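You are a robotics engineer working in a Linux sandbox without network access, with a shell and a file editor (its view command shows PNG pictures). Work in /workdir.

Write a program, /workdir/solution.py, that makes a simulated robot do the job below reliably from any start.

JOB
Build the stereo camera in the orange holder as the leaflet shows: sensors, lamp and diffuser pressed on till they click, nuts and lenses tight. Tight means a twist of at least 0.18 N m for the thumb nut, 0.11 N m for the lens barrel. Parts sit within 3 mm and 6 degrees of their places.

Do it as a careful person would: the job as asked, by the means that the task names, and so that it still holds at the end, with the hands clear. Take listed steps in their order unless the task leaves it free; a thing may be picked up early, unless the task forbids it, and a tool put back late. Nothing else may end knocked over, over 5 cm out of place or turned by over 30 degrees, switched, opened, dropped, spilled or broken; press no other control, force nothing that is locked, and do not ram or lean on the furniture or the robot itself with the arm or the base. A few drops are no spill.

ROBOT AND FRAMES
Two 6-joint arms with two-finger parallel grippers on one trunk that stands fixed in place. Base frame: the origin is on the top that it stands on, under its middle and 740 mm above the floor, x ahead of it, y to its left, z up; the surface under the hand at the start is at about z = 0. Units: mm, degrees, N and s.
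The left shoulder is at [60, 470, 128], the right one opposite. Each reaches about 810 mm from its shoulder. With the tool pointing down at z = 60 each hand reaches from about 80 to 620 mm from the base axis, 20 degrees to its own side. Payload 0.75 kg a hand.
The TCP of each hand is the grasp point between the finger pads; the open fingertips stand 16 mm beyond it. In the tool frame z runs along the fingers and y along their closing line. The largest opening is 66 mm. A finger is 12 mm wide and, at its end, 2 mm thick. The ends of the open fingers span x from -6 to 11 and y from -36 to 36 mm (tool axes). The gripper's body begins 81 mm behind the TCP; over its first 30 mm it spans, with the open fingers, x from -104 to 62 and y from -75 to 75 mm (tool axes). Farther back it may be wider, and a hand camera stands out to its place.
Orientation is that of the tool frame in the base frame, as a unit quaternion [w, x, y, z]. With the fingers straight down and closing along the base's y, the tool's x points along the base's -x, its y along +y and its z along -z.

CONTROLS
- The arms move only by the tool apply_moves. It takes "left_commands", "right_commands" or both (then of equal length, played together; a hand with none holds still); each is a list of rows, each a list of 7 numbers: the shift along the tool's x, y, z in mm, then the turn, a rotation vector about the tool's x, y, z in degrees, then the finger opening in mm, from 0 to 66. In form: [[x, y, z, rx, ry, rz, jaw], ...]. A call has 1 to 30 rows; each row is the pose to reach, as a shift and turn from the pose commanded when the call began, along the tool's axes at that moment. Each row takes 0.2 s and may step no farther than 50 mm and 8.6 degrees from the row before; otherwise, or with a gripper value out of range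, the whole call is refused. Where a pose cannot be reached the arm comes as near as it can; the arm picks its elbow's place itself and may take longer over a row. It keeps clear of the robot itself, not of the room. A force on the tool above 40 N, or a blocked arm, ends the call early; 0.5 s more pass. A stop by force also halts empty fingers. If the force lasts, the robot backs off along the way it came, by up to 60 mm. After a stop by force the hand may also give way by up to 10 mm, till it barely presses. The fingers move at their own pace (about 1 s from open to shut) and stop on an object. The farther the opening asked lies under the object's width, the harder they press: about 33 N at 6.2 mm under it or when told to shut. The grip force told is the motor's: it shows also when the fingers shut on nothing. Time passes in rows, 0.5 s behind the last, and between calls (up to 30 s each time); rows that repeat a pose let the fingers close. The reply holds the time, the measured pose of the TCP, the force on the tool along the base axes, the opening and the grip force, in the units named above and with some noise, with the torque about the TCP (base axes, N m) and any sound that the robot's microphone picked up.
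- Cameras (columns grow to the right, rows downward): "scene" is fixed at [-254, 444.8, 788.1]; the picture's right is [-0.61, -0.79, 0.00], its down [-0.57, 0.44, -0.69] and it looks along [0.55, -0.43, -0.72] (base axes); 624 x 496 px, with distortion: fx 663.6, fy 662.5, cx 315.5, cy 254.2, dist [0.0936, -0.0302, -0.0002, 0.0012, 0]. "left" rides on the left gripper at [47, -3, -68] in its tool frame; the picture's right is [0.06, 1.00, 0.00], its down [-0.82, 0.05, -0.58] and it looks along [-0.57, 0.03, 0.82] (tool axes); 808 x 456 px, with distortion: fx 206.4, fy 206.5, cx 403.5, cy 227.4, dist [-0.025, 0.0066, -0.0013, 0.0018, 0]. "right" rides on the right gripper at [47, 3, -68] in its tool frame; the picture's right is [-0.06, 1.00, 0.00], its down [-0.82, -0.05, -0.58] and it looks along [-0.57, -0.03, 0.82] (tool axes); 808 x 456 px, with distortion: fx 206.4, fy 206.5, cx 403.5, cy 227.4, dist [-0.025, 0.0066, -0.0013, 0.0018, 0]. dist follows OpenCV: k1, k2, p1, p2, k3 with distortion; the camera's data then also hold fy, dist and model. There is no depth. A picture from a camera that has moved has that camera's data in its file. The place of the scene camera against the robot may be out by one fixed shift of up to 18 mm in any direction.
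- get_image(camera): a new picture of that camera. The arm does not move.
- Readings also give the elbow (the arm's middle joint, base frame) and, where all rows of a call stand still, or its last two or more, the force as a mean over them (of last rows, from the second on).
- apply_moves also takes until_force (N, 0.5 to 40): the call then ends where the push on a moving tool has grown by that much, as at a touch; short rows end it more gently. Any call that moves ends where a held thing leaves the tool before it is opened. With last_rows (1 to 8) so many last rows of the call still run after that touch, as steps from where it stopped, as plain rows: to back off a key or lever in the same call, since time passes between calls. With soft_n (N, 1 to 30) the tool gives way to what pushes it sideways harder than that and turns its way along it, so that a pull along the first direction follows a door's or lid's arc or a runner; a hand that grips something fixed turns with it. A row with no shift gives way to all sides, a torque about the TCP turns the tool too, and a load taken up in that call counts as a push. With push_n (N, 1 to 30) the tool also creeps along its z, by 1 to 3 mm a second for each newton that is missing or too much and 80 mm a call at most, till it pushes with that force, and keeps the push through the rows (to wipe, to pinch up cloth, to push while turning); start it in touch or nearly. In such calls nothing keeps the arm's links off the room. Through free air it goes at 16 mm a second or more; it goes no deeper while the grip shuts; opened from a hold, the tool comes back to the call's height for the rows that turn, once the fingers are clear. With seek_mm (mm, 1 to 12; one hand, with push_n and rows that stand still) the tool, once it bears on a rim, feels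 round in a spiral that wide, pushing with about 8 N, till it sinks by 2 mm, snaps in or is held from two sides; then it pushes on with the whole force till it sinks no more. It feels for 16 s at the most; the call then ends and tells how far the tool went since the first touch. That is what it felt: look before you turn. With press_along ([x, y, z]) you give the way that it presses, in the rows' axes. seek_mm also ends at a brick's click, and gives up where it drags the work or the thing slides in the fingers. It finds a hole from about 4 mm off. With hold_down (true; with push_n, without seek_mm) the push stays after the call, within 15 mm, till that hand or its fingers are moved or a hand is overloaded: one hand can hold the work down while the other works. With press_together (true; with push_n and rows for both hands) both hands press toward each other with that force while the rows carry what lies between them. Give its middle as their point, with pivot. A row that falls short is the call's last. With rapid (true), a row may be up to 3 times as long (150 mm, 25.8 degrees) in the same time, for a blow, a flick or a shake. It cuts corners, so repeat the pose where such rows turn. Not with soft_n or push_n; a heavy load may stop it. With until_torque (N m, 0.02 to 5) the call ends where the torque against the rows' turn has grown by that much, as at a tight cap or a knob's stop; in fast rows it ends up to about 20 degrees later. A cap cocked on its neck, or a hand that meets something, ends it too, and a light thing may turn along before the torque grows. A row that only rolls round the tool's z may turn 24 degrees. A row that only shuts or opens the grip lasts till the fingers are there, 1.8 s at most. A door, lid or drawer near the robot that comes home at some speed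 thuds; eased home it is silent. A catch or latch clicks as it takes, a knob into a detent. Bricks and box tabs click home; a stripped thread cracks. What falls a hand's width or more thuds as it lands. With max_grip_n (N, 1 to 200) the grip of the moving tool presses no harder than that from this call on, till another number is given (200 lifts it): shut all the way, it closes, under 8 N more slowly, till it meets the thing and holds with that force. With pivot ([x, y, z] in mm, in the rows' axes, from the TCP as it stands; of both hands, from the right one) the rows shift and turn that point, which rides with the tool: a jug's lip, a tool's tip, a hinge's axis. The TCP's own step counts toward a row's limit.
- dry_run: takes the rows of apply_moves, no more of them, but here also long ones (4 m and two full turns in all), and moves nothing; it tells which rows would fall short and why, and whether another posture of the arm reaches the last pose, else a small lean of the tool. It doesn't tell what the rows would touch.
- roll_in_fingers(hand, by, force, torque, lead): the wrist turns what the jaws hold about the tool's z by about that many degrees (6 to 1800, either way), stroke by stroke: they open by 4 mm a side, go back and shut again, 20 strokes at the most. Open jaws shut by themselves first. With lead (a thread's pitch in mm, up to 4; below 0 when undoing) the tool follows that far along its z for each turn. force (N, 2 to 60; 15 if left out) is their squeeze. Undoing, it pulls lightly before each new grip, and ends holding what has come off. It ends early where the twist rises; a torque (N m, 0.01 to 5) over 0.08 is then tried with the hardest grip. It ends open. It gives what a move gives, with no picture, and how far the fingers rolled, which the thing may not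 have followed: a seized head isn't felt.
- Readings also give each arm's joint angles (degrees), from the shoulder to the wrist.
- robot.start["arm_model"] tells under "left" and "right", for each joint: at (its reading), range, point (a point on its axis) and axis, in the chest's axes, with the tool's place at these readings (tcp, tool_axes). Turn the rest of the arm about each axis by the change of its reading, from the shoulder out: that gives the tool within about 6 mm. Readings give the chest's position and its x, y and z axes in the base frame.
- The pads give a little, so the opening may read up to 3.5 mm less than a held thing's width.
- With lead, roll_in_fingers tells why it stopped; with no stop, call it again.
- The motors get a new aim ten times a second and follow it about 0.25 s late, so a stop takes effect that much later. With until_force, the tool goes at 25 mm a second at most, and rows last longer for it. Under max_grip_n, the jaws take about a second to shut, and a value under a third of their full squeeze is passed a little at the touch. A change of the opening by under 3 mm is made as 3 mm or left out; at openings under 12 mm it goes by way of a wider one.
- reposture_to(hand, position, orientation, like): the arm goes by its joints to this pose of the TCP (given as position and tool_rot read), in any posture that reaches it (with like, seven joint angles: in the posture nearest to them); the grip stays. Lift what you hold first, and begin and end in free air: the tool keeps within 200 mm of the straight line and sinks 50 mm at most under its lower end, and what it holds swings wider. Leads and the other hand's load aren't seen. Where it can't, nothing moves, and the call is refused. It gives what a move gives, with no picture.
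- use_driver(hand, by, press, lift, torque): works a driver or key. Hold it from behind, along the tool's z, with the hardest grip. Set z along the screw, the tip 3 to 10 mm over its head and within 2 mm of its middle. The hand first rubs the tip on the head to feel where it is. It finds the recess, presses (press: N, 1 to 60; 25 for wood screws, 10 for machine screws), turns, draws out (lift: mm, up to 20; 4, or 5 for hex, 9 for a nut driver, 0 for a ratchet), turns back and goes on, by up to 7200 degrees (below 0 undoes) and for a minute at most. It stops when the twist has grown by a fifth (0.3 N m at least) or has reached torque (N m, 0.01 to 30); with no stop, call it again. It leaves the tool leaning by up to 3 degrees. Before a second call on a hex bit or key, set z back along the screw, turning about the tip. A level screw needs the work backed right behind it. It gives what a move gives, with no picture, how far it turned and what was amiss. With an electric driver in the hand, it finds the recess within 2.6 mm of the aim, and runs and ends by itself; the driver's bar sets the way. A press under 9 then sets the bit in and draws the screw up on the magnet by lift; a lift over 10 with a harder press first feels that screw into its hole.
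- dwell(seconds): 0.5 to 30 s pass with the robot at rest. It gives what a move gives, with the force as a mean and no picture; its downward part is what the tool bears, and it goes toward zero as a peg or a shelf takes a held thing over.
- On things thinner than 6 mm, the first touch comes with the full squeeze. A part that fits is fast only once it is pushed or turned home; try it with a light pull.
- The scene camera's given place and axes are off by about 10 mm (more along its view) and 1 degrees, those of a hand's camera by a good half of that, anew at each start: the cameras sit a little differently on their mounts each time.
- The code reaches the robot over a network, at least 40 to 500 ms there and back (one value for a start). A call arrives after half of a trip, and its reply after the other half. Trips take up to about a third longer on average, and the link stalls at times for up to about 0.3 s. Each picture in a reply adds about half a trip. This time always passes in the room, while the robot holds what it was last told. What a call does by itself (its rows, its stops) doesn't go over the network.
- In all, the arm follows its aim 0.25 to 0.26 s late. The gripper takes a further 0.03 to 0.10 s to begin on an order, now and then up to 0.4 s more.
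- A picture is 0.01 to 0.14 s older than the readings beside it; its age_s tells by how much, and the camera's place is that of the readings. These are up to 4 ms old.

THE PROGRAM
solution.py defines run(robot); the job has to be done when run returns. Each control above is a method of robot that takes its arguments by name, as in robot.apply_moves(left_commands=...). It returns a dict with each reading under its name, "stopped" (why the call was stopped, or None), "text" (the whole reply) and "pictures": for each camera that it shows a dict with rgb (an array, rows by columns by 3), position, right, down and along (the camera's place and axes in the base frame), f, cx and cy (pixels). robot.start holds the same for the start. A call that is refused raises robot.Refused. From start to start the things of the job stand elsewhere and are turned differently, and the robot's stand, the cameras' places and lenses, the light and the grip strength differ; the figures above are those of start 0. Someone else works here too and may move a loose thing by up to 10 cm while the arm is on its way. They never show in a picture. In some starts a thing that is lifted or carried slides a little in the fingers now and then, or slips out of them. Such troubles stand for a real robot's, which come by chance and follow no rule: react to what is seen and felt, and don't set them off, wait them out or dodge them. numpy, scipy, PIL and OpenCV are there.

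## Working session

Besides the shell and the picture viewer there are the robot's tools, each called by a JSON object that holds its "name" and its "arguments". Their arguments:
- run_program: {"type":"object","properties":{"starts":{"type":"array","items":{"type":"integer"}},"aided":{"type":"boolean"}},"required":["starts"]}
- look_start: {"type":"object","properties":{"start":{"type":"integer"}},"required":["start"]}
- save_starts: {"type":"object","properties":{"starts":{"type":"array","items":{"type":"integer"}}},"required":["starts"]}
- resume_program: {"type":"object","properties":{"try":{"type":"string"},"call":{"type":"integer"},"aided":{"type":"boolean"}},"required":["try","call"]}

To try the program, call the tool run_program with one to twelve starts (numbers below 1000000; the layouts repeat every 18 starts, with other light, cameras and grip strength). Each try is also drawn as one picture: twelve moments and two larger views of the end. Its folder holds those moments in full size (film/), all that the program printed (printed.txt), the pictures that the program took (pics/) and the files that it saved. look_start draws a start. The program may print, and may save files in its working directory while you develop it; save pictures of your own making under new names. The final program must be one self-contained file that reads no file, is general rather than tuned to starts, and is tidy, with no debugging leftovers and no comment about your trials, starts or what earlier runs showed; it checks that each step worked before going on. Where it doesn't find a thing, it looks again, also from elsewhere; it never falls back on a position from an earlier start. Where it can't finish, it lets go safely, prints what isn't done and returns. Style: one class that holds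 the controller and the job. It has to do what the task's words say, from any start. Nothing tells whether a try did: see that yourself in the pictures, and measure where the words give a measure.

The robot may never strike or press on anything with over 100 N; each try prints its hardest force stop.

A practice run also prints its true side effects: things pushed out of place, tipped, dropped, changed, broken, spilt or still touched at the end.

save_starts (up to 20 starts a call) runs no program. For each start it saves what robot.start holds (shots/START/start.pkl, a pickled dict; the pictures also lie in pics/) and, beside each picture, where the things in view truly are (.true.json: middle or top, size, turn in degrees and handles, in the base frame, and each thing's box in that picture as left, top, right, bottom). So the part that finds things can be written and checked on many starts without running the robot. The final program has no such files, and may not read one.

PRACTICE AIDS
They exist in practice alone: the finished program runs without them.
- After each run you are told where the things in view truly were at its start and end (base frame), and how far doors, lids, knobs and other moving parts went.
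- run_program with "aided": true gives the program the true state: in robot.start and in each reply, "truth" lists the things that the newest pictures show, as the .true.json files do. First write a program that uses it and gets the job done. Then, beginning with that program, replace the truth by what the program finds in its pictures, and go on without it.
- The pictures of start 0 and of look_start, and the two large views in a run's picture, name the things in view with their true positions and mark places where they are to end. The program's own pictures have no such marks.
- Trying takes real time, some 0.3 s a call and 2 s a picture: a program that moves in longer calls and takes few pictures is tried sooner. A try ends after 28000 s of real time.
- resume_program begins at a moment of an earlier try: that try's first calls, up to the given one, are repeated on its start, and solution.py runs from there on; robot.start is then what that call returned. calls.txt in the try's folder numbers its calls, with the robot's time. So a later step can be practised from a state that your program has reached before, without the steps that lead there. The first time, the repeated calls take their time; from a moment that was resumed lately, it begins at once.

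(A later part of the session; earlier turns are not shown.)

View /workdir/v/m_scene0.png

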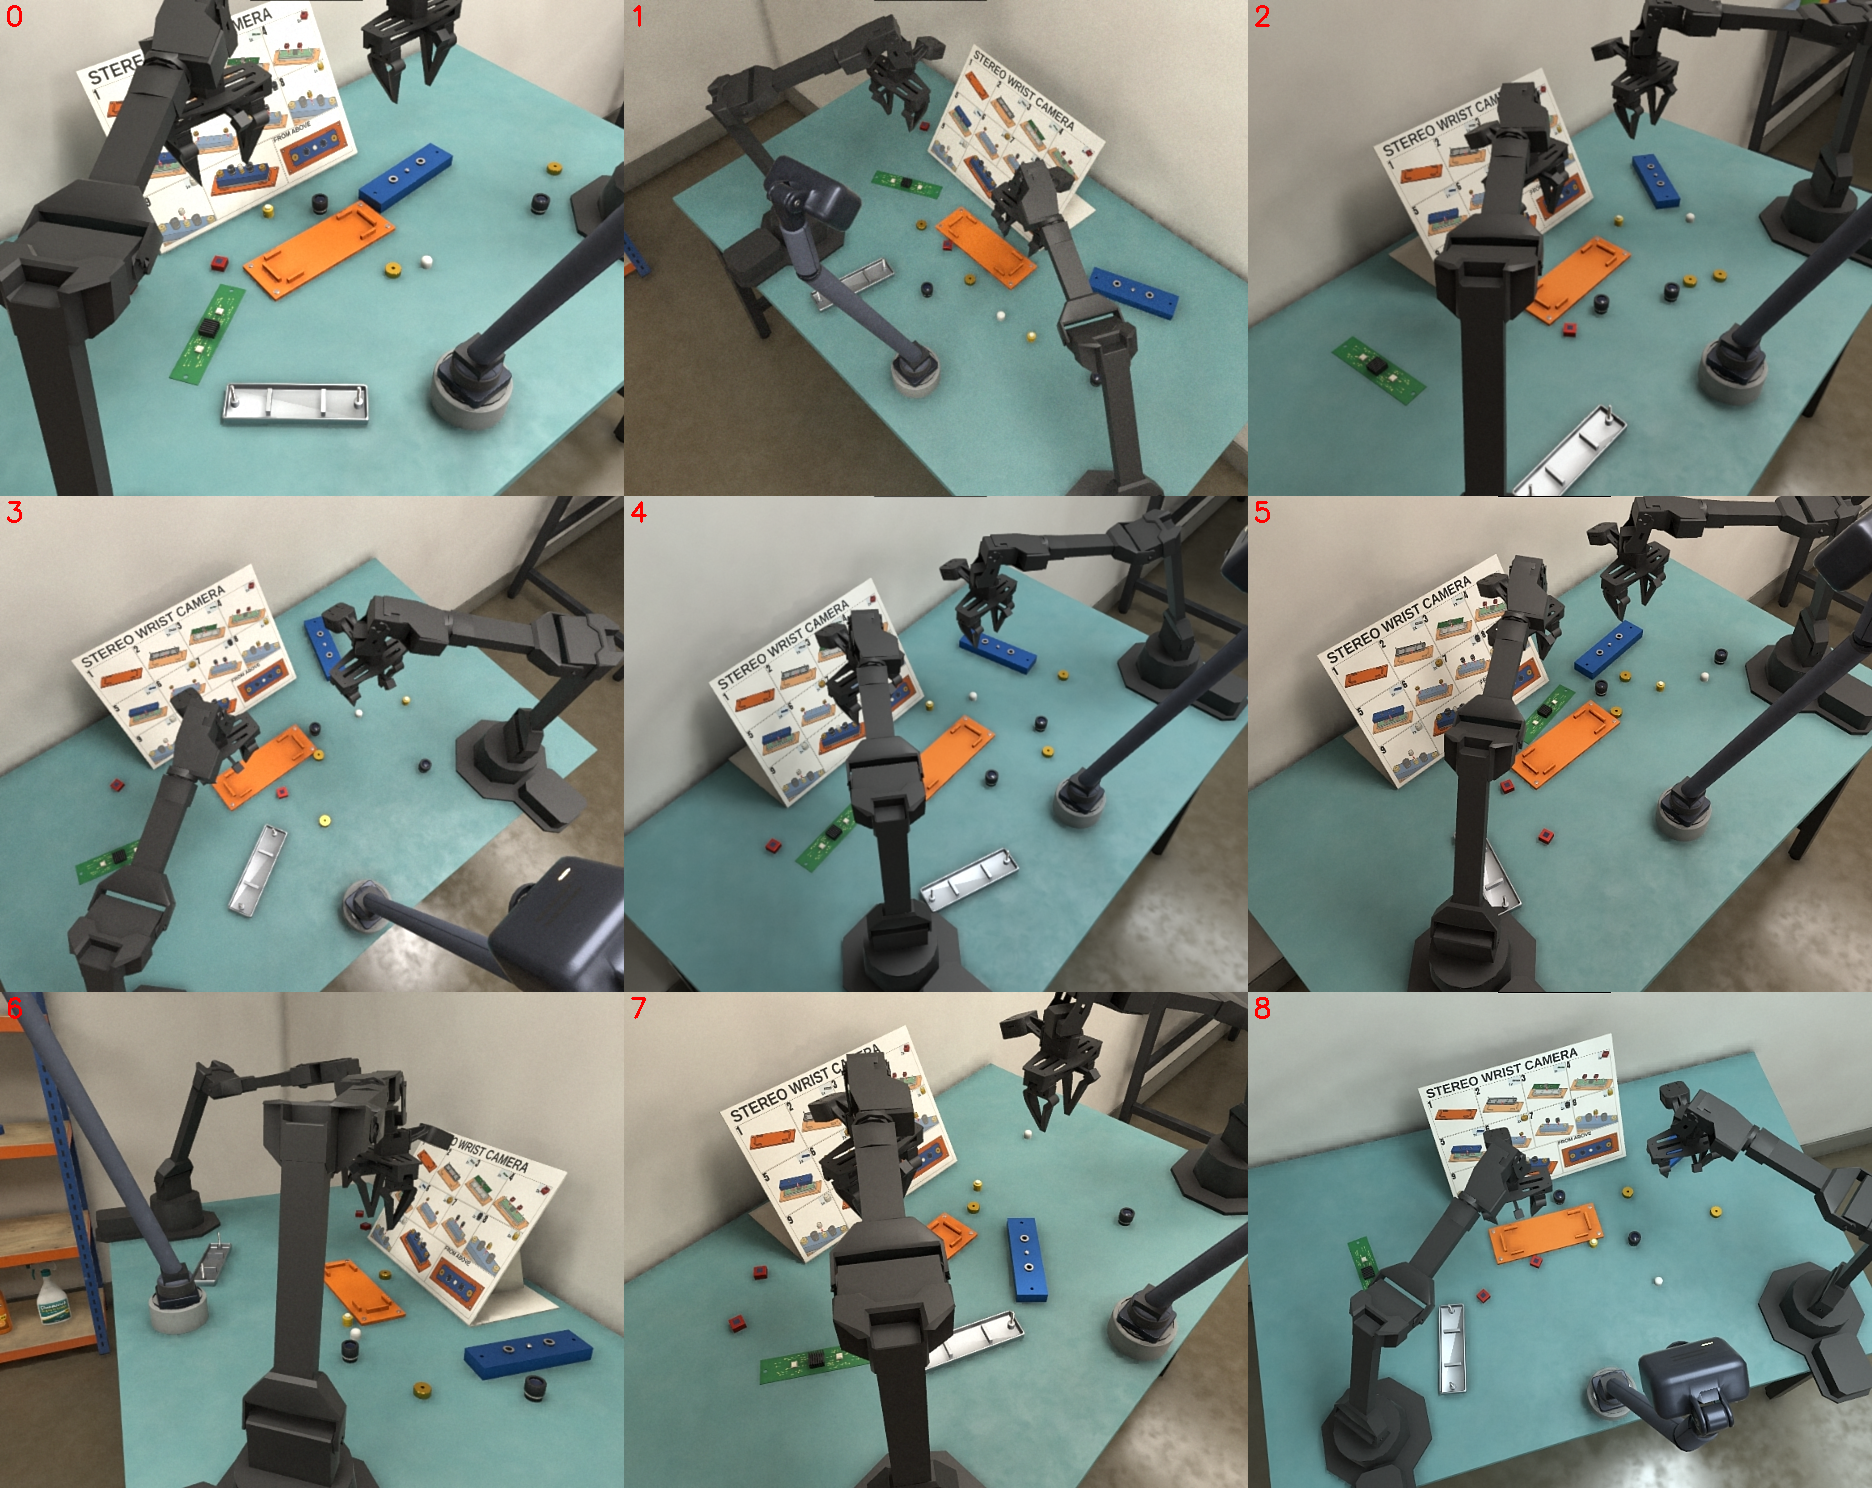

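View /workdir/v/m_scene1.png

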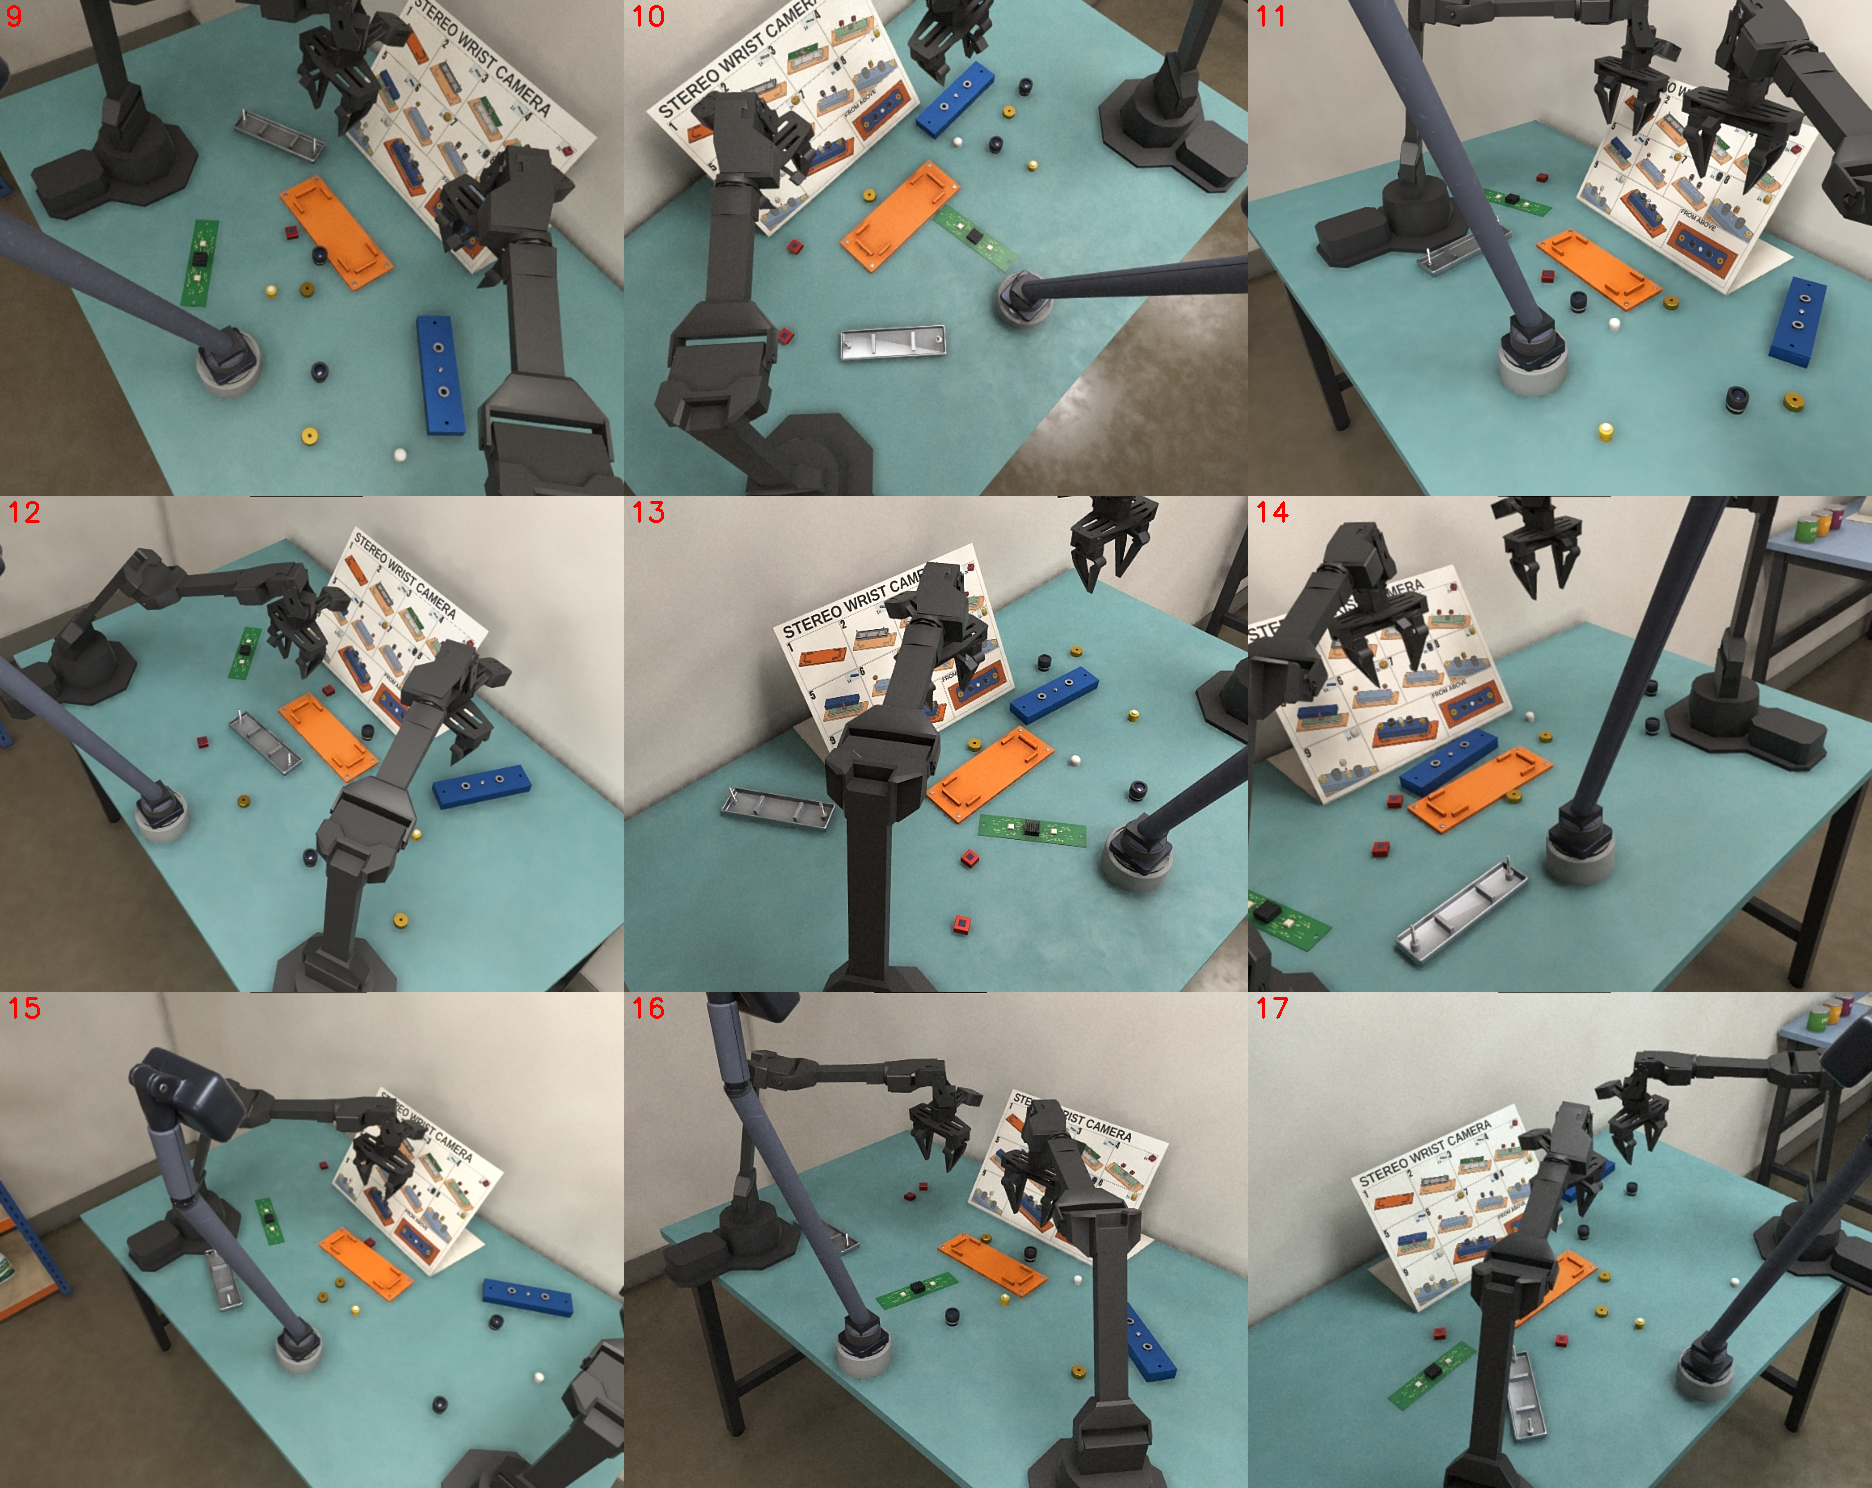

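View /workdir/v/m_right0.png

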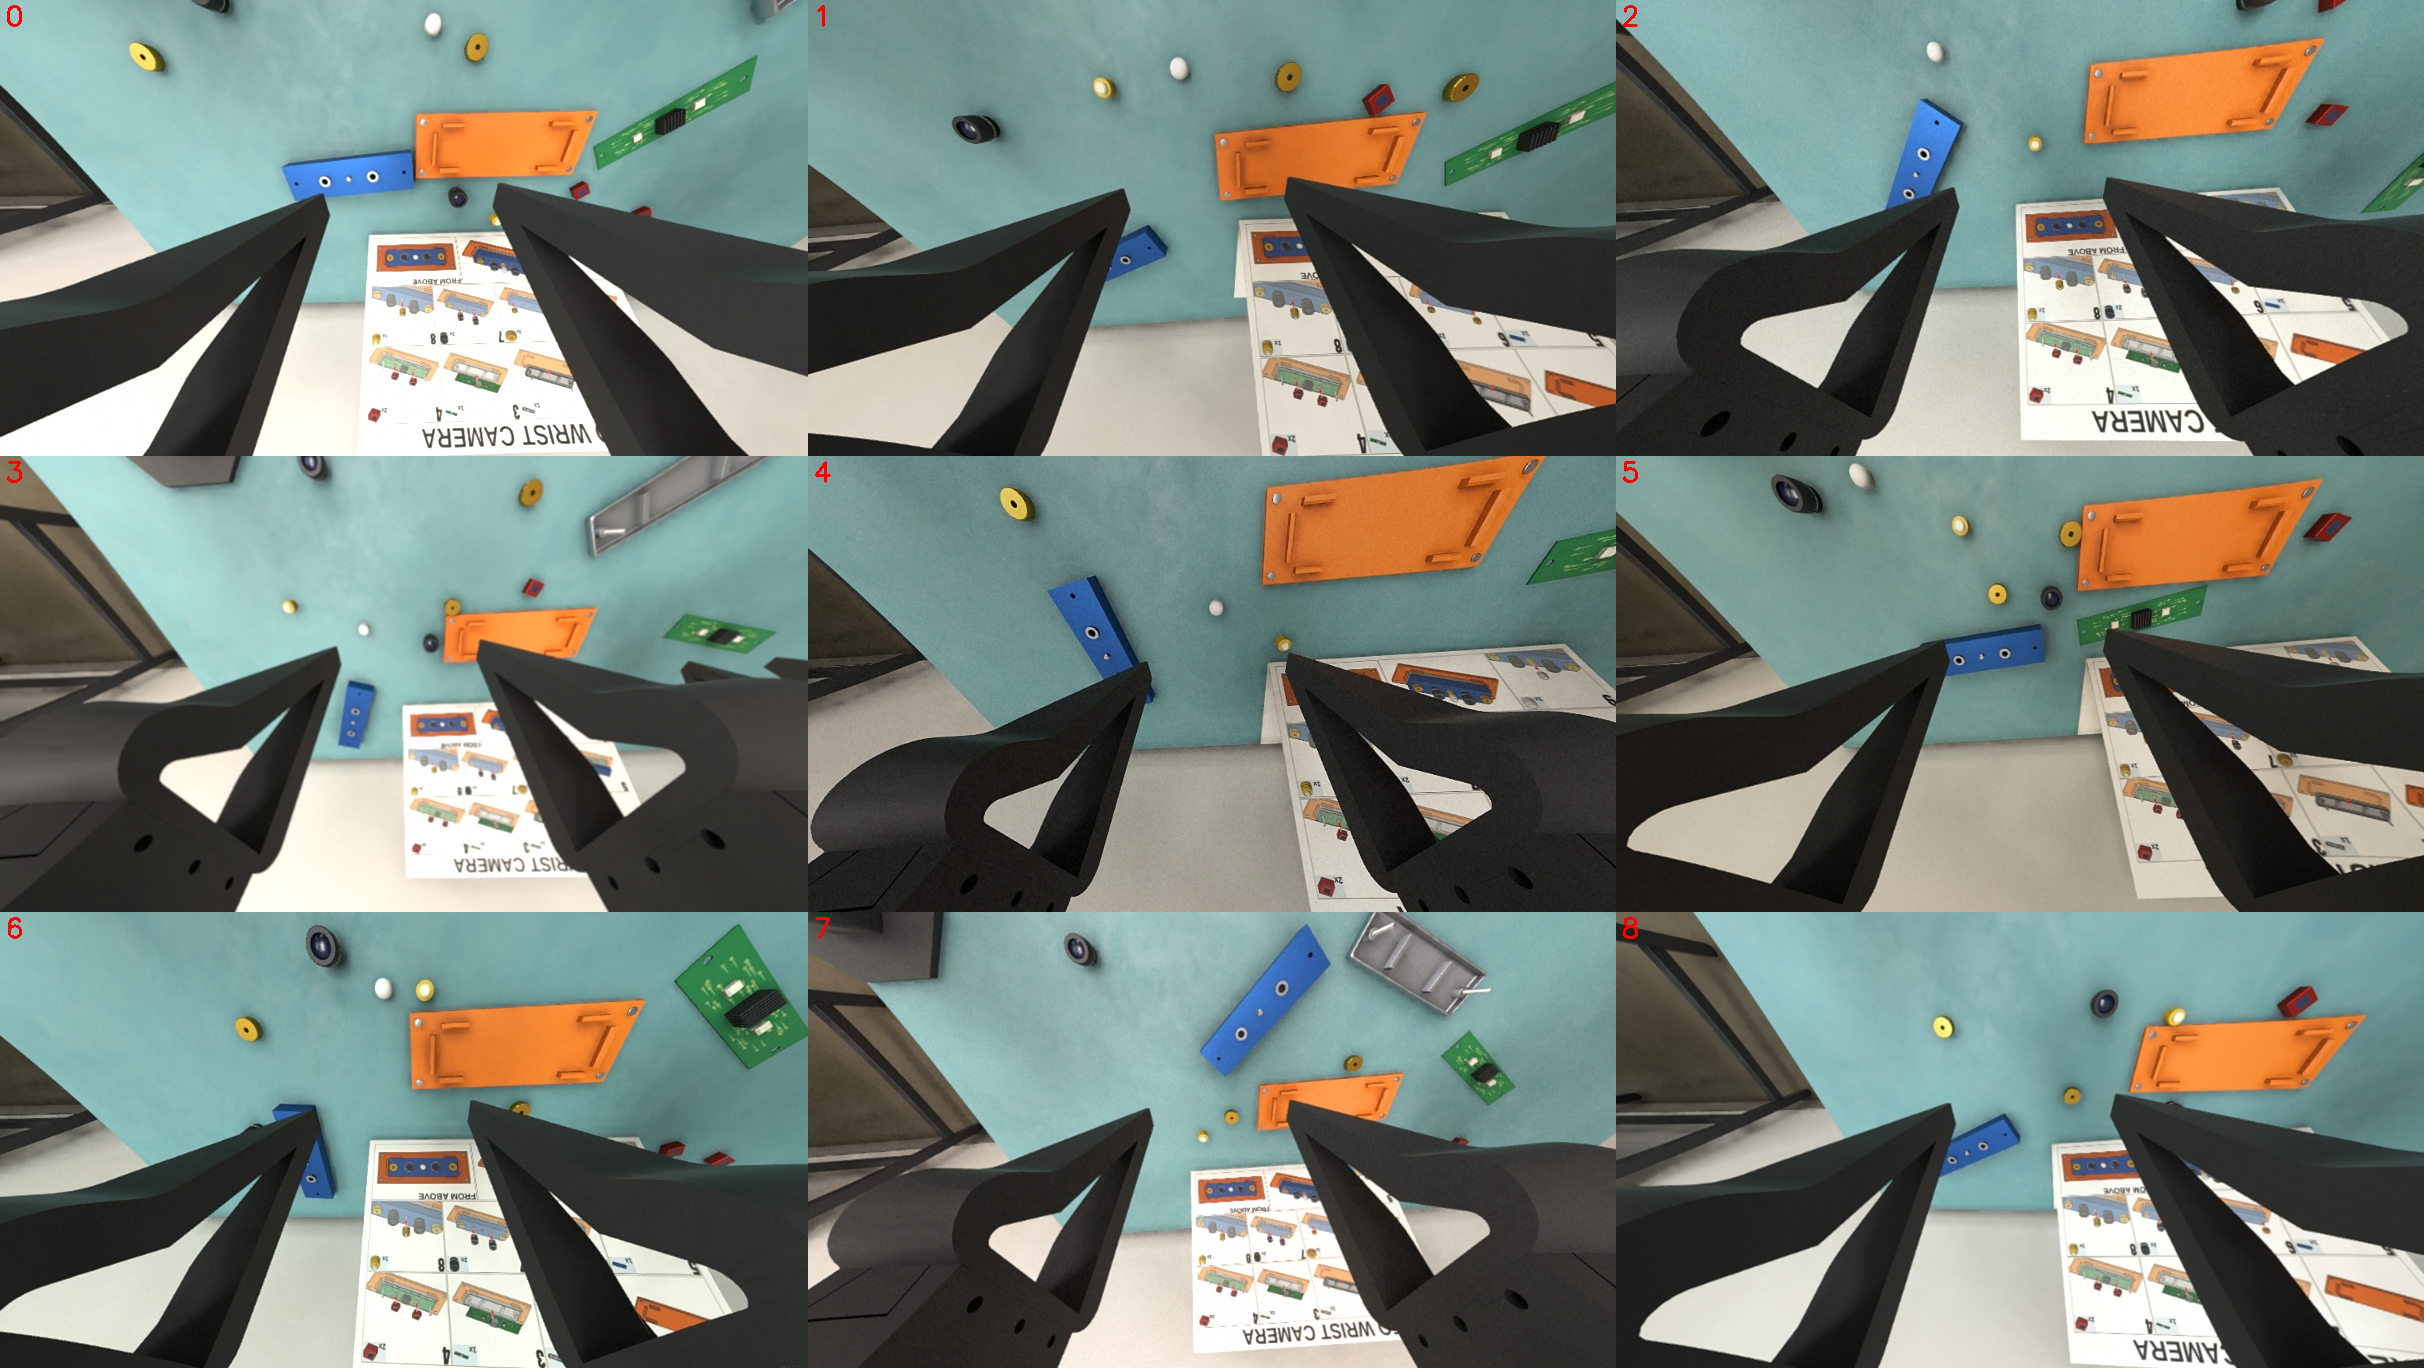

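```bash
cd /workdir; cat > dev/base0.py <<'E'
import numpy as np, pickle, time, cv2
from scipy.spatial.transform import Rotation as Rot
np.set_printoptions(precision=2,suppress=True,linewidth=200)
def q2R(q): return Rot.from_quat([q[1],q[2],q[3],q[0]]).as_matrix()
def R2q(R):
    q=Rot.from_matrix(R).as_quat(); return [q[3],q[0],q[1],q[2]]
def rv(v): return Rot.from_rotvec(np.radians(v)).as_matrix()
DOWN=np.diag([-1.,1,-1])
def down(yaw=0,pitch=0,roll=0): return rv([0,0,yaw])@DOWN@rv([0,pitch,0])@rv([roll,0,0])
class B:
    def __init__(s,robot):
        s.r=robot; s.last=robot.start; s.log=[]; s.cmd={}; s.jaw={}
        for h in('left','right'):
            s.cmd[h]=s.pose(h); s.jaw[h]=min(66,s.last[h+'_width'])
    def pose(s,h): return np.array(s.last[h+'_position'],float),q2R(s.last[h+'_tool_rot'])
    def call(s,name,**k):
        t=time.time(); r=getattr(s.r,name)(**k)
        if 'left_position' in r: s.last=r
        s.log.append((name,k,{a:b for a,b in r.items() if a!='pictures'},{h:s.cmd[h] for h in s.cmd}))
        s.dt=time.time()-t
        return r
    def go(s,h,p=None,R=None,jaw=None,step=40,astep=7,hold=0,**k):
        p0,R0=s.cmd[h]
        p=p0 if p is None else np.array(p,float); R=R0 if R is None else R
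        if jaw is not None: s.jaw[h]=jaw
        while True:
            p0,R0=s.cmd[h]
            d=R0.T@(p-p0); w=np.degrees(Rot.from_matrix(R0.T@R).as_rotvec())
            n=int(max(1,np.ceil(np.linalg.norm(d)/step),np.ceil(np.linalg.norm(w)/astep)))
            m=min(n,30-hold)
            rows=[[*map(float,d*(i/n)),*map(float,w*(i/n)),float(s.jaw[h])] for i in range(1,m+1)]
            rows+= [rows[-1]]*hold
            s.cmd[h]=(p0+R0@d*(m/n),R0@rv(w*(m/n)))
            r=s.call('apply_moves',**{h+'_commands':rows},**k)
            if r['stopped']: print('STOP',r['stopped']); s.cmd[h]=s.pose(h); return r
            if m==n: return r
    def err(s,h):
        p,R=s.pose(h); p0,R0=s.cmd[h]
        return p-p0,np.degrees(Rot.from_matrix(R@R0.T).as_rotvec())
    def shot(s,cam,tag=''):
        r=s.call('get_image',camera=cam); p=dict(r['pictures'][cam]); p['tag']=tag; p['cam']=cam
        p['read']={a:b for a,b in s.last.items() if a not in('pictures','arm_model')}
        p['truth']=r.get('truth')
        s.shots=getattr(s,'shots',[]); s.shots.append(p); return p
    def save(s):
        pickle.dump(dict(log=s.log,shots=getattr(s,'shots',[]),start={a:b for a,b in s.r.start.items()}),open('data.pkl','wb'))
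E
cat > dev/exp1.py <<'E'
def run(robot):
    b=B(robot)
    print([a for a in dir(robot) if not a.startswith('_')])
    print(robot.start['truth'])
    r=b.go('left',[250,330,250]); print(r.keys(),r['pictures'].keys(),b.dt); print(r['text']); print(b.err('left'))
    r=b.call('get_image',camera='scene'); print(r.keys(),b.dt); print(r['text'])
    for y in(-130,-20,90):
        for z,x in((230,400),(140,385)):
            r=b.go('right',[x,y,z],down(0,-50)); print(b.err('right'),r['right_joint angles'])
            b.shot('right','leaf')
    b.go('right',[300,-250,200],down())
    b.shot('scene')
    b.save()
E
cat dev/base0.py dev/exp1.py > solution.py
```

```text
(no output)
```

{"name": "run_program", "arguments": {"starts": [0], "aided": true}}

```text
start 0: the program ran to its end; ended at 21 s after 16 calls; force stops 0; side effects: none; picture: runs/003_start0/film.png
truly, at the start (base frame, mm): camera housing middle [132.0, 188.0, 24.0], turned -130.0 degrees; camera board middle [311.0, 212.0, 8.0], turned -56.0 degrees; camera cover middle [376.0, -246.0, 15.0], turned -85.0 degrees; image sensor middle [412.0, 130.0, 7.0], turned 37.0 degrees; thumb nut middle [227.0, -75.0, 6.0], turned -1.0 degrees; lens barrel middle [178.0, -365.0, 14.0], turned 51.0 degrees; image sensor middle [462.0, 266.0, 7.0], turned 33.0 degrees; thumb nut middle [227.0, -468.0, 6.0], turned -120.0 degrees; lens barrel middle [415.0, -78.0, 14.0], turned -175.0 degrees; fill lamp middle [462.0, -1.0, 11.0], turned 164.0 degrees; lamp diffuser middle [206.0, -128.0, 8.0], turned -179.0 degrees; camera leaflet middle [589.0, -20.0, 133.0], turned -90.0 degrees
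truly, at the end (base frame, mm): camera housing middle [132.0, 188.0, 24.0], turned -130.0 degrees; camera board middle [311.0, 212.0, 8.0], turned -56.0 degrees; camera cover middle [376.0, -246.0, 15.0], turned -85.0 degrees; image sensor middle [412.0, 130.0, 7.0], turned 37.0 degrees; thumb nut middle [227.0, -75.0, 6.0], turned -1.0 degrees; lens barrel middle [178.0, -365.0, 14.0], turned 51.0 degrees; image sensor middle [462.0, 266.0, 7.0], turned 33.0 degrees; thumb nut middle [227.0, -468.0, 6.0], turned -120.0 degrees; lens barrel middle [415.0, -78.0, 14.0], turned -175.0 degrees; fill lamp middle [462.0, -1.0, 11.0], turned 164.0 degrees; lamp diffuser middle [206.0, -128.0, 8.0], turned -179.0 degrees; camera leaflet middle [589.0, -20.0, 133.0], turned -90.0 degrees
': [415.0, -78.0, 14.0], 'size': [28.0, 28.0, 28.0], 'yaw': -175.0, 'tilt': 0, 'foot_top_z': [0.0, 28.0]}, {'name': 'fill lamp', 'centre': [462.0, -1.0, 11.0], 'size': [18.0, 18.0, 21.0], 'yaw': 164.0, 'tilt': 0, 'foot_top_z': [0.0, 21.0]}, {'name': 'lamp diffuser', 'centre': [206.0, -128.0, 8.0], 'size': [18.0, 18.0, 16.0], 'yaw': -179.0, 'tilt': 0, 'foot_top_z': [0.0, 17.0]}, {'name': 'camera leaflet', 'centre': [589.0, -20.0, 133.0], 'size': [420.0, 193.0, 265.0], 'yaw': -90.0, 'tilt': 0, 'foot_top_z': [0.0, 265.0]}]
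dict_keys(['stopped', 'text', 'time_s', 'left_position', 'left_tool_rot', 'left_wrist_force', 'left_ft_torque', 'left_width', 'left_finger_force', 'left_joint angles', 'left_elbow', 'right_position', 'right_tool_rot', 'right_wrist_force', 'right_ft_torque', 'right_width', 'right_finger_force', 'right_joint angles', 'right_elbow', "left joints allow a turn about the tool's z of", 'chest position', 'chest axes', 'truth', 'pictures']) dict_keys([]) 0.8026039600372314
time_s: 2.0
left_position: [251.2, 326.4, 249.3]
left_tool_rot: [-0.009, 0.001, 1.0, 0.003]
left_wrist_force: [5.5, -4.4, 4.4]
left_ft_torque: [0.11, 0.12, 0.01]
left_width: 65.9
left_finger_force: 0.1
left_joint angles: [36.6, -21.9, 0.0, 108.0, 0.3, 94.9, 36.5]
left_elbow: [13.9, 504.0, 429.1]
right_position: [315.3, -161.6, 264.8]
right_tool_rot: [-0.004, 0.0, 1.0, -0.004]
right_wrist_force: [-0.2, 0.0, -0.8]
right_ft_torque: [0.05, -0.04, 0.0]
right_width: 65.9
right_finger_force: 0.0
right_joint angles: [50.4, 9.2, 0.0, 71.2, 0.0, 100.3, 50.3]
right_elbow: [128.0, -388.1, 414.9]
left joints allow a turn about the tool's z of: [210.0, -130.0]
chest position: [-0.0, -0.1, 128.1]
chest axes: [[1.0, 0.0, 0.0], [0.0, 1.0, 0.0], [0.0, 0.0, 1.0]]
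(array([ 1.2, -3.6, -0.7]), array([-0.11,  0.57,  0.  ]))
dict_keys(['stopped', 'text', 'taken', 'truth', 'pictures']) 0.9614381790161133
taken
(array([0.2, 0.2, 1.8]), array([ 0.05,  0.1 , -0.1 ])) [61.2, 6.8, 0.0, 94.5, -50.1, 60.9, 79.8]
(array([0.8, 0.4, 8.4]), array([ 0.66, -0.41, -0.33])) [63.2, 10.6, 0.0, 106.4, -59.2, 53.0, 97.4]
(array([-0.6, -3.1,  2.1]), array([-0.05, -0.31,  0.1 ])) [67.4, 25.8, 0.0, 66.6, -48.6, 71.2, 76.9]
(array([ 2.3, -0.3,  8.7]), array([ 0.51, -0.31, -0.27])) [68.9, 28.3, 0.0, 78.6, -53.5, 63.1, 90.7]
(array([ -1.4, -24.6, -16.8]), array([-0.1 , -0.41, -0.05])) [70.9, 55.5, 0.0, 16.7, -46.7, 87.5, 64.1]
(array([ -1.9, -24. , -36.3]), array([-1.95,  0.56, -0.15])) [72.4, 50.8, 0.0, 46.5, -49.7, 73.4, 82.6]
```

```bash
cd /workdir; ls -R runs/003_start0 | head -60; head -c 1500 runs/003_start0/printed.txt; cat runs/003_start0/calls.txt | cut -c1-200 | head
```

```text
runs/003_start0:
calls.txt
data.pkl
film
film.png
pics
printed.txt
solution.py

runs/003_start0/film:
00_0s.png
01_2s.png
02_2s.png
03_8s.png
04_8s.png
05_13s.png
06_13s.png
07_20s.png
08_20s.png
09_21s.png
10_21s.png
11_21s.png

runs/003_start0/pics:
000_left.json
000_left.png
000_right.json
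000_right.png
000_scene.json
000_scene.png
002_scene.json
002_scene.png
004_right.json
004_right.png
007_right.json
007_right.png
009_right.json
009_right.png
011_right.json
011_right.png
014_right.json
014_right.png
016_right.json
016_right.png
019_scene.json
019_scene.png
['Refused', 'start']
[{'name': 'camera housing', 'centre': [132.0, 188.0, 24.0], 'size': [190.0, 54.0, 47.0], 'yaw': -130.0, 'tilt': 0, 'foot_top_z': [0.0, 47.0]}, {'name': 'camera board', 'centre': [311.0, 212.0, 8.0], 'size': [180.0, 44.0, 15.0], 'yaw': -56.0, 'tilt': 0, 'foot_top_z': [0.0, 15.0]}, {'name': 'camera cover', 'centre': [376.0, -246.0, 15.0], 'size': [190.0, 54.0, 29.0], 'yaw': -85.0, 'tilt': 0, 'foot_top_z': [0.0, 29.0]}, {'name': 'image sensor', 'centre': [412.0, 130.0, 7.0], 'size': [22.0, 22.0, 13.0], 'yaw': 37.0, 'tilt': 0, 'foot_top_z': [0.0, 13.0]}, {'name': 'thumb nut', 'centre': [227.0, -75.0, 6.0], 'size': [26.0, 26.0, 12.0], 'yaw': -1.0, 'tilt': 0, 'foot_top_z': [0.0, 12.0]}, {'name': 'lens barrel', 'centre': [178.0, -365.0, 14.0], 'size': [28.0, 28.0, 28.0], 'yaw': 51.0, 'tilt': 0, 'foot_top_z': [0.0, 28.0]}, {'name': 'image sensor', 'centre': [462.0, 266.0, 7.0], 'size': [22.0, 22.0, 13.0], 'yaw': 33.0, 'tilt': 0, 'foot_top_z': [0.0, 13.0]}, {'name': 'thumb nut', 'centre': [227.0, -468.0, 6.0], 'size': [26.0, 26.0, 12.0], 'yaw': -120.0, 'tilt': 0, 'foot_top_z': [0.0, 12.0]}, {'name': 'lens barrel', 'centre': [415.0, -78.0, 14.0], 'size': [28.0, 28.0, 28.0], 'yaw': -175.0, 'tilt': 0, 'foot_top_z': [0.0, 28.0]}, {'name': 'fill lamp', 'centre': [462.0, -1.0, 11.0], 'size': [18.0, 18.0, 21.0], 'yaw': 164.0, 'tilt': 0, 'foot_top_z': [0.0, 21.0]}, {'name': 'lamp diffuser', 'centre': [206.0, -128.0, 8.0], 'size': [18.0, 18.0, 16.0], 'yaw': -179.0, 'tilt':1 2.0 s apply_moves
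2 2.4 s get_image
3 5.4 s apply_moves
4 5.8 s get_image
5 7.5 s apply_moves
6 8.0 s get_image
7 9.9 s apply_moves
8 10.4 s get_image
9 12.1 s apply_moves
10 12.6 s get_image
```

View /workdir/runs/003_start0/film.png

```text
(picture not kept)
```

```bash
cd /workdir; cat > dev/util.py <<'E'
import cv2,numpy as np,pickle,glob
def mont(ims,cols,fn,scale=1.0,labels=None):
    ims=[cv2.resize(i,None,fx=scale,fy=scale,interpolation=cv2.INTER_CUBIC if scale>1 else cv2.INTER_AREA) for i in ims]
    h=max(i.shape[0] for i in ims); w=max(i.shape[1] for i in ims); rows=(len(ims)+cols-1)//cols
    M=np.zeros((rows*h,cols*w,3),np.uint8)
    for k,im in enumerate(ims):
        im=np.ascontiguousarray(im)
        cv2.putText(im,str(k if labels is None else labels[k]),(4,16),0,0.5,(255,0,255),1)
        M[k//cols*h:k//cols*h+im.shape[0],k%cols*w:k%cols*w+im.shape[1]]=im
    cv2.imwrite(fn,M[...,::-1])
def load(n): return pickle.load(open(glob.glob(f'/workdir/runs/{n:03d}_*/data.pkl')[0],'rb'))
E
python3 -c "
import sys; sys.path.insert(0,'dev')
from util import *
d=load(3)
mont([s['rgb'][::-1,::-1][130:,170:640] for s in d['shots'][:6]],2,'v/a.png',2)
"
```

```text
(no output)
```

View /workdir/v/a.png

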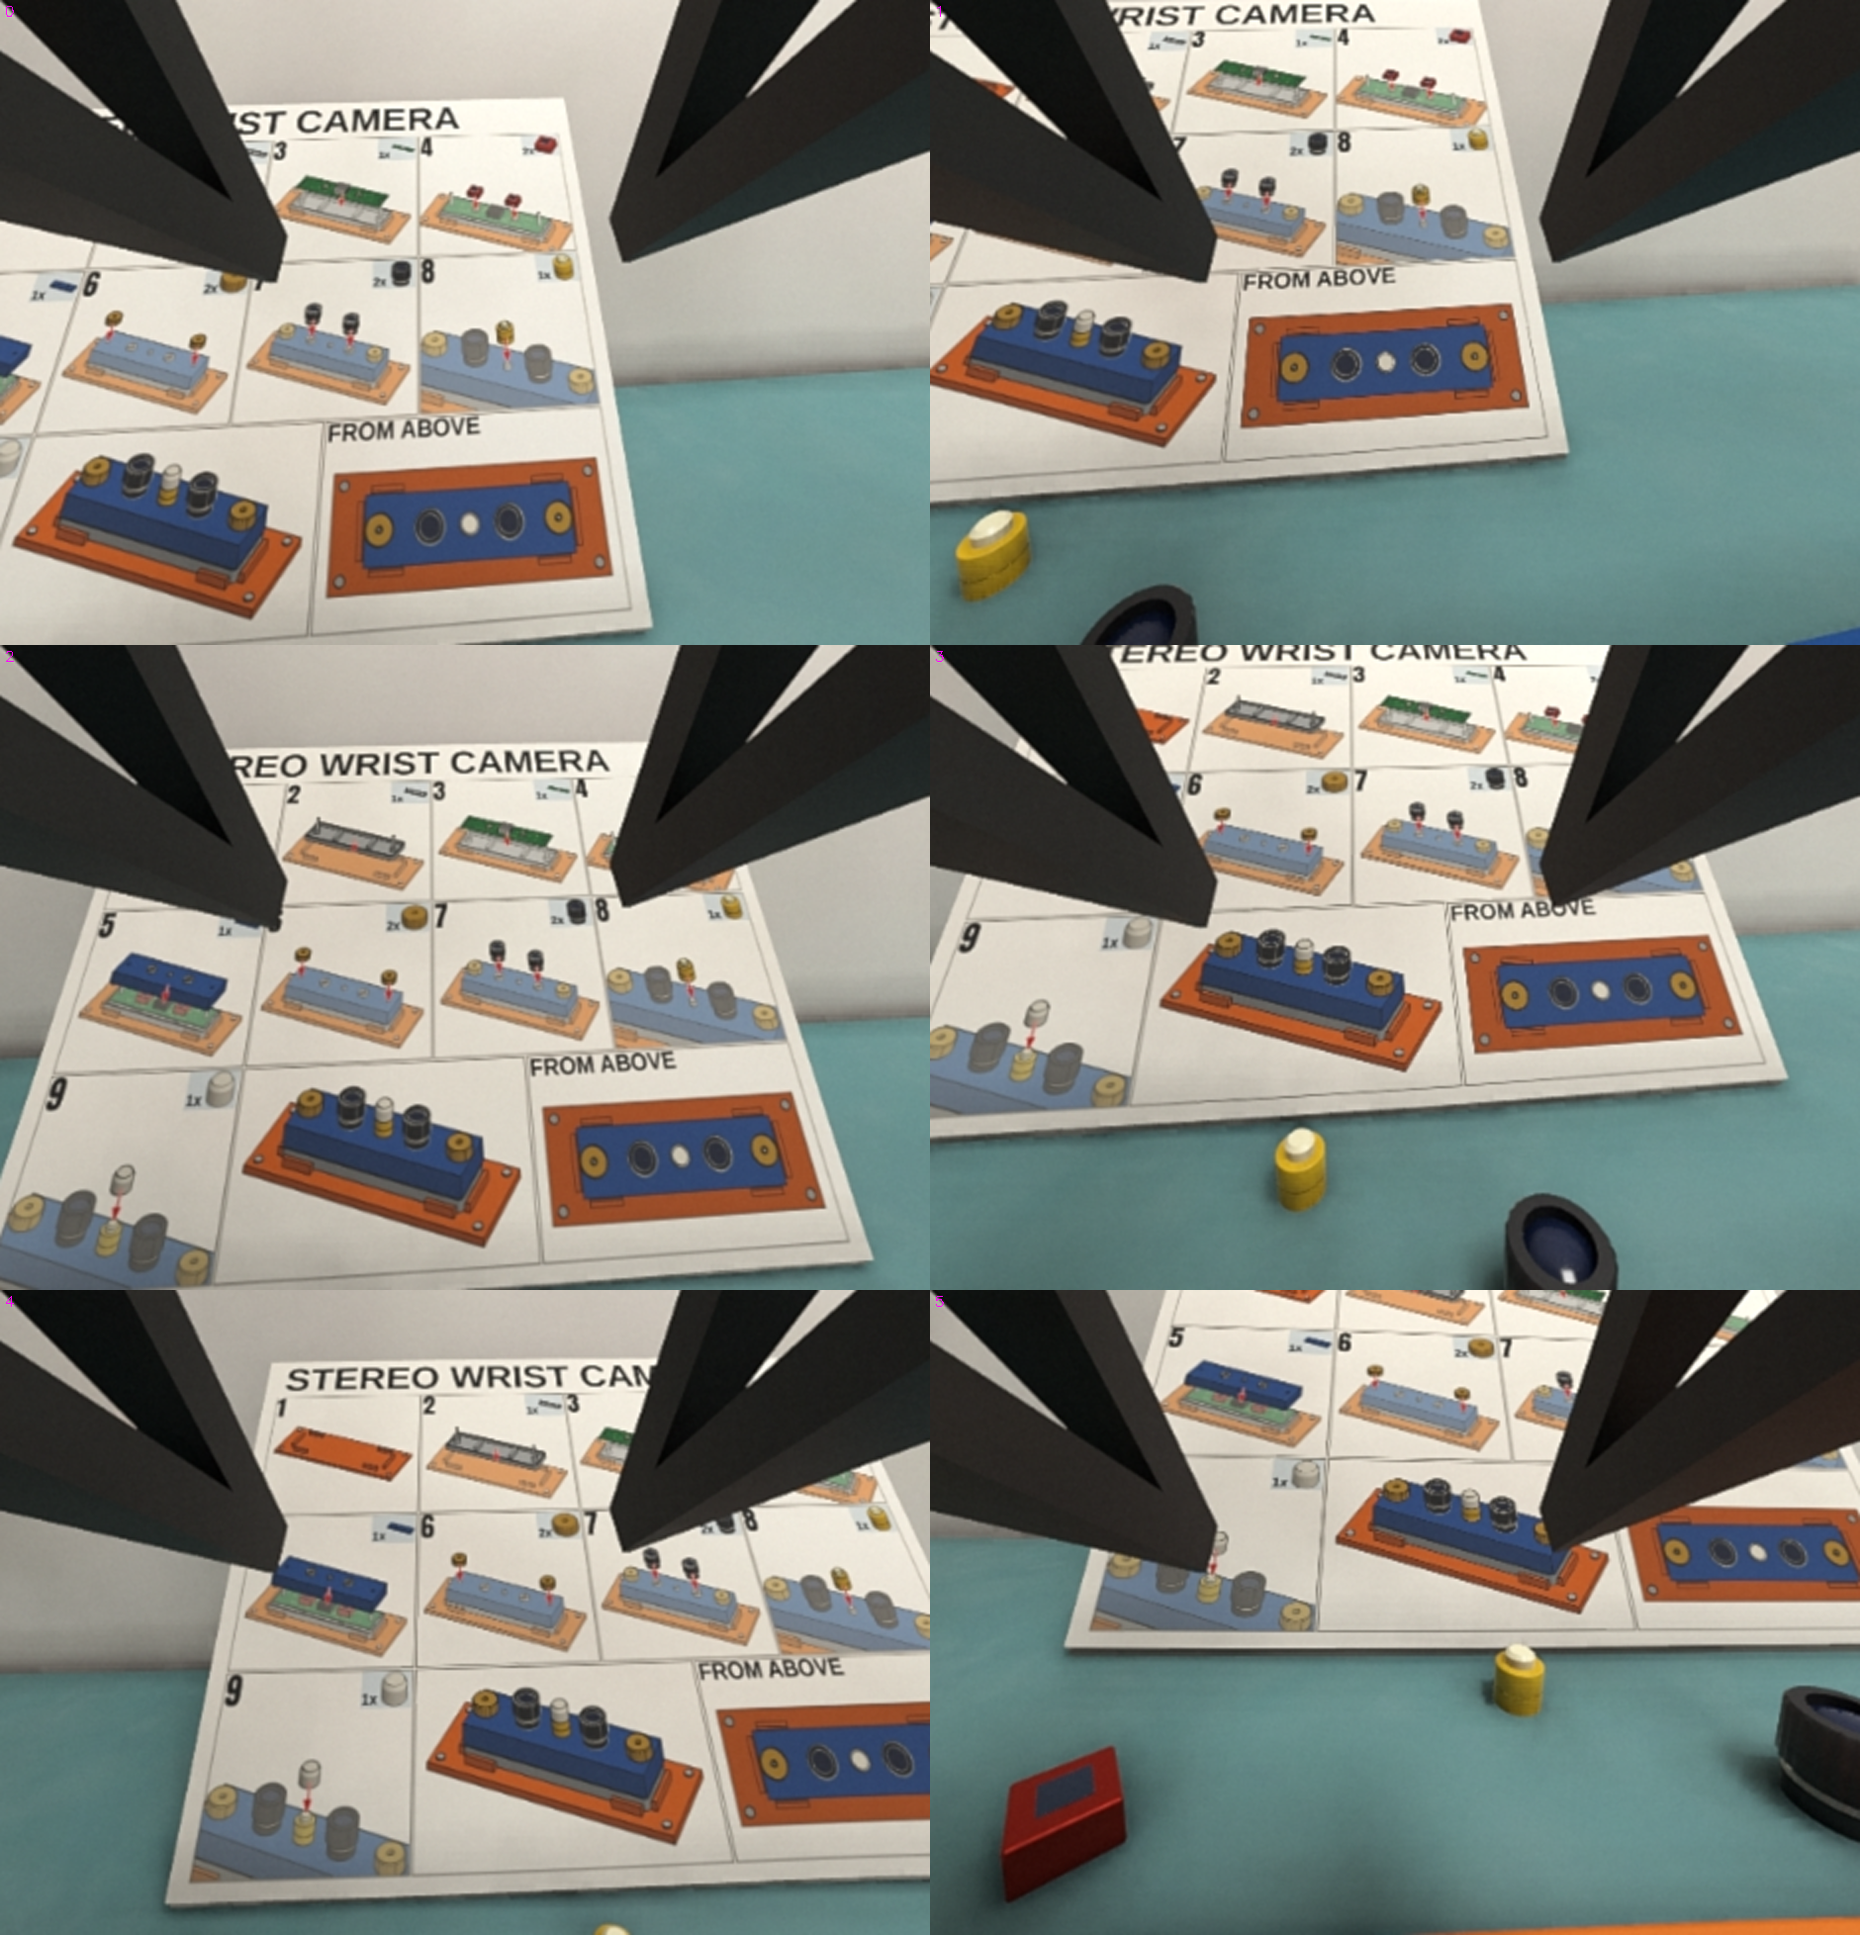

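```bash
cd /workdir; cat > dev/exp2.py <<'E'
def run(robot):
    b=B(robot)
    def view(h,c,yaw,z,back,tag,pitch=0):
        R=down(yaw,pitch); d=rv([0,0,yaw])@np.array([1.,0,0])
        p=np.array([c[0],c[1],z])+d*back
        p0=b.cmd[h][0]
        if np.linalg.norm((p-p0)[:2])>120 and min(p0[2],z)<100:
            b.go(h,[p0[0],p0[1],max(110,p0[2])]); b.go(h,[p[0],p[1],max(110,z)],R)
        r=b.go(h,p,R,hold=2); print(tag,b.err(h),r[h+'_joint angles'])
        b.shot(h,tag)
    b.go('right',[300,-330,200])
    b.go('left',[250,330,120])
    for j in (66,50,35,20,8,0):
        b.go('left',jaw=j,hold=7); b.shot('left','jaw')
    b.go('left',jaw=66,hold=5)
    for yaw in(-130,-85,-40,5,50):
        view('left',(132,188),yaw,85,15,'housing')
    view('left',(132,188),-40,120,40,'housing',25)
    for yaw in(-56,-10,34,80):
        view('left',(311,212),yaw,50,15,'board')
    view('left',(311,212),34,80,40,'board',25)
    for yaw in(-53,-8,37):
        view('left',(412,130),yaw-30,45,0,'sensor')
    for yaw in(-90,-45,0,45):
        view('left',(335,15),yaw,70,15,'holder')
    view('left',(335,15),0,130,40,'holder',20)
    b.go('left',[335,30,150]); b.go('left',[250,330,150],down())
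    for j in (66,50,35,20,8,0):
        b.go('right',jaw=j,hold=7); b.shot('right','jaw')
    b.go('right',jaw=66,hold=5)
    for yaw in(-40,5,50,95,140):
        view('right',(376,-246),yaw,70,15,'cover')
    view('right',(376,-246),5,100,40,'cover',25)
    for c,tag in(((227,-75),'nut'),((206,-128),'diff'),((178,-365),'lens')):
        view('right',c,45,55,20,tag); view('right',c,45,55,-30,tag)
    view('right',(462,-1),120,55,20,'lamp'); view('right',(462,-1),120,55,-20,'lamp')
    for yaw in(90,45,0):
        view('right',(335,15),yaw,70,15,'holder')
    b.go('right',[335,0,150]);b.go('right',[300,-330,200],down())
    b.shot('scene')
    b.save()
E
cat dev/base0.py dev/exp2.py > solution.py
```

```text
(no output)
```

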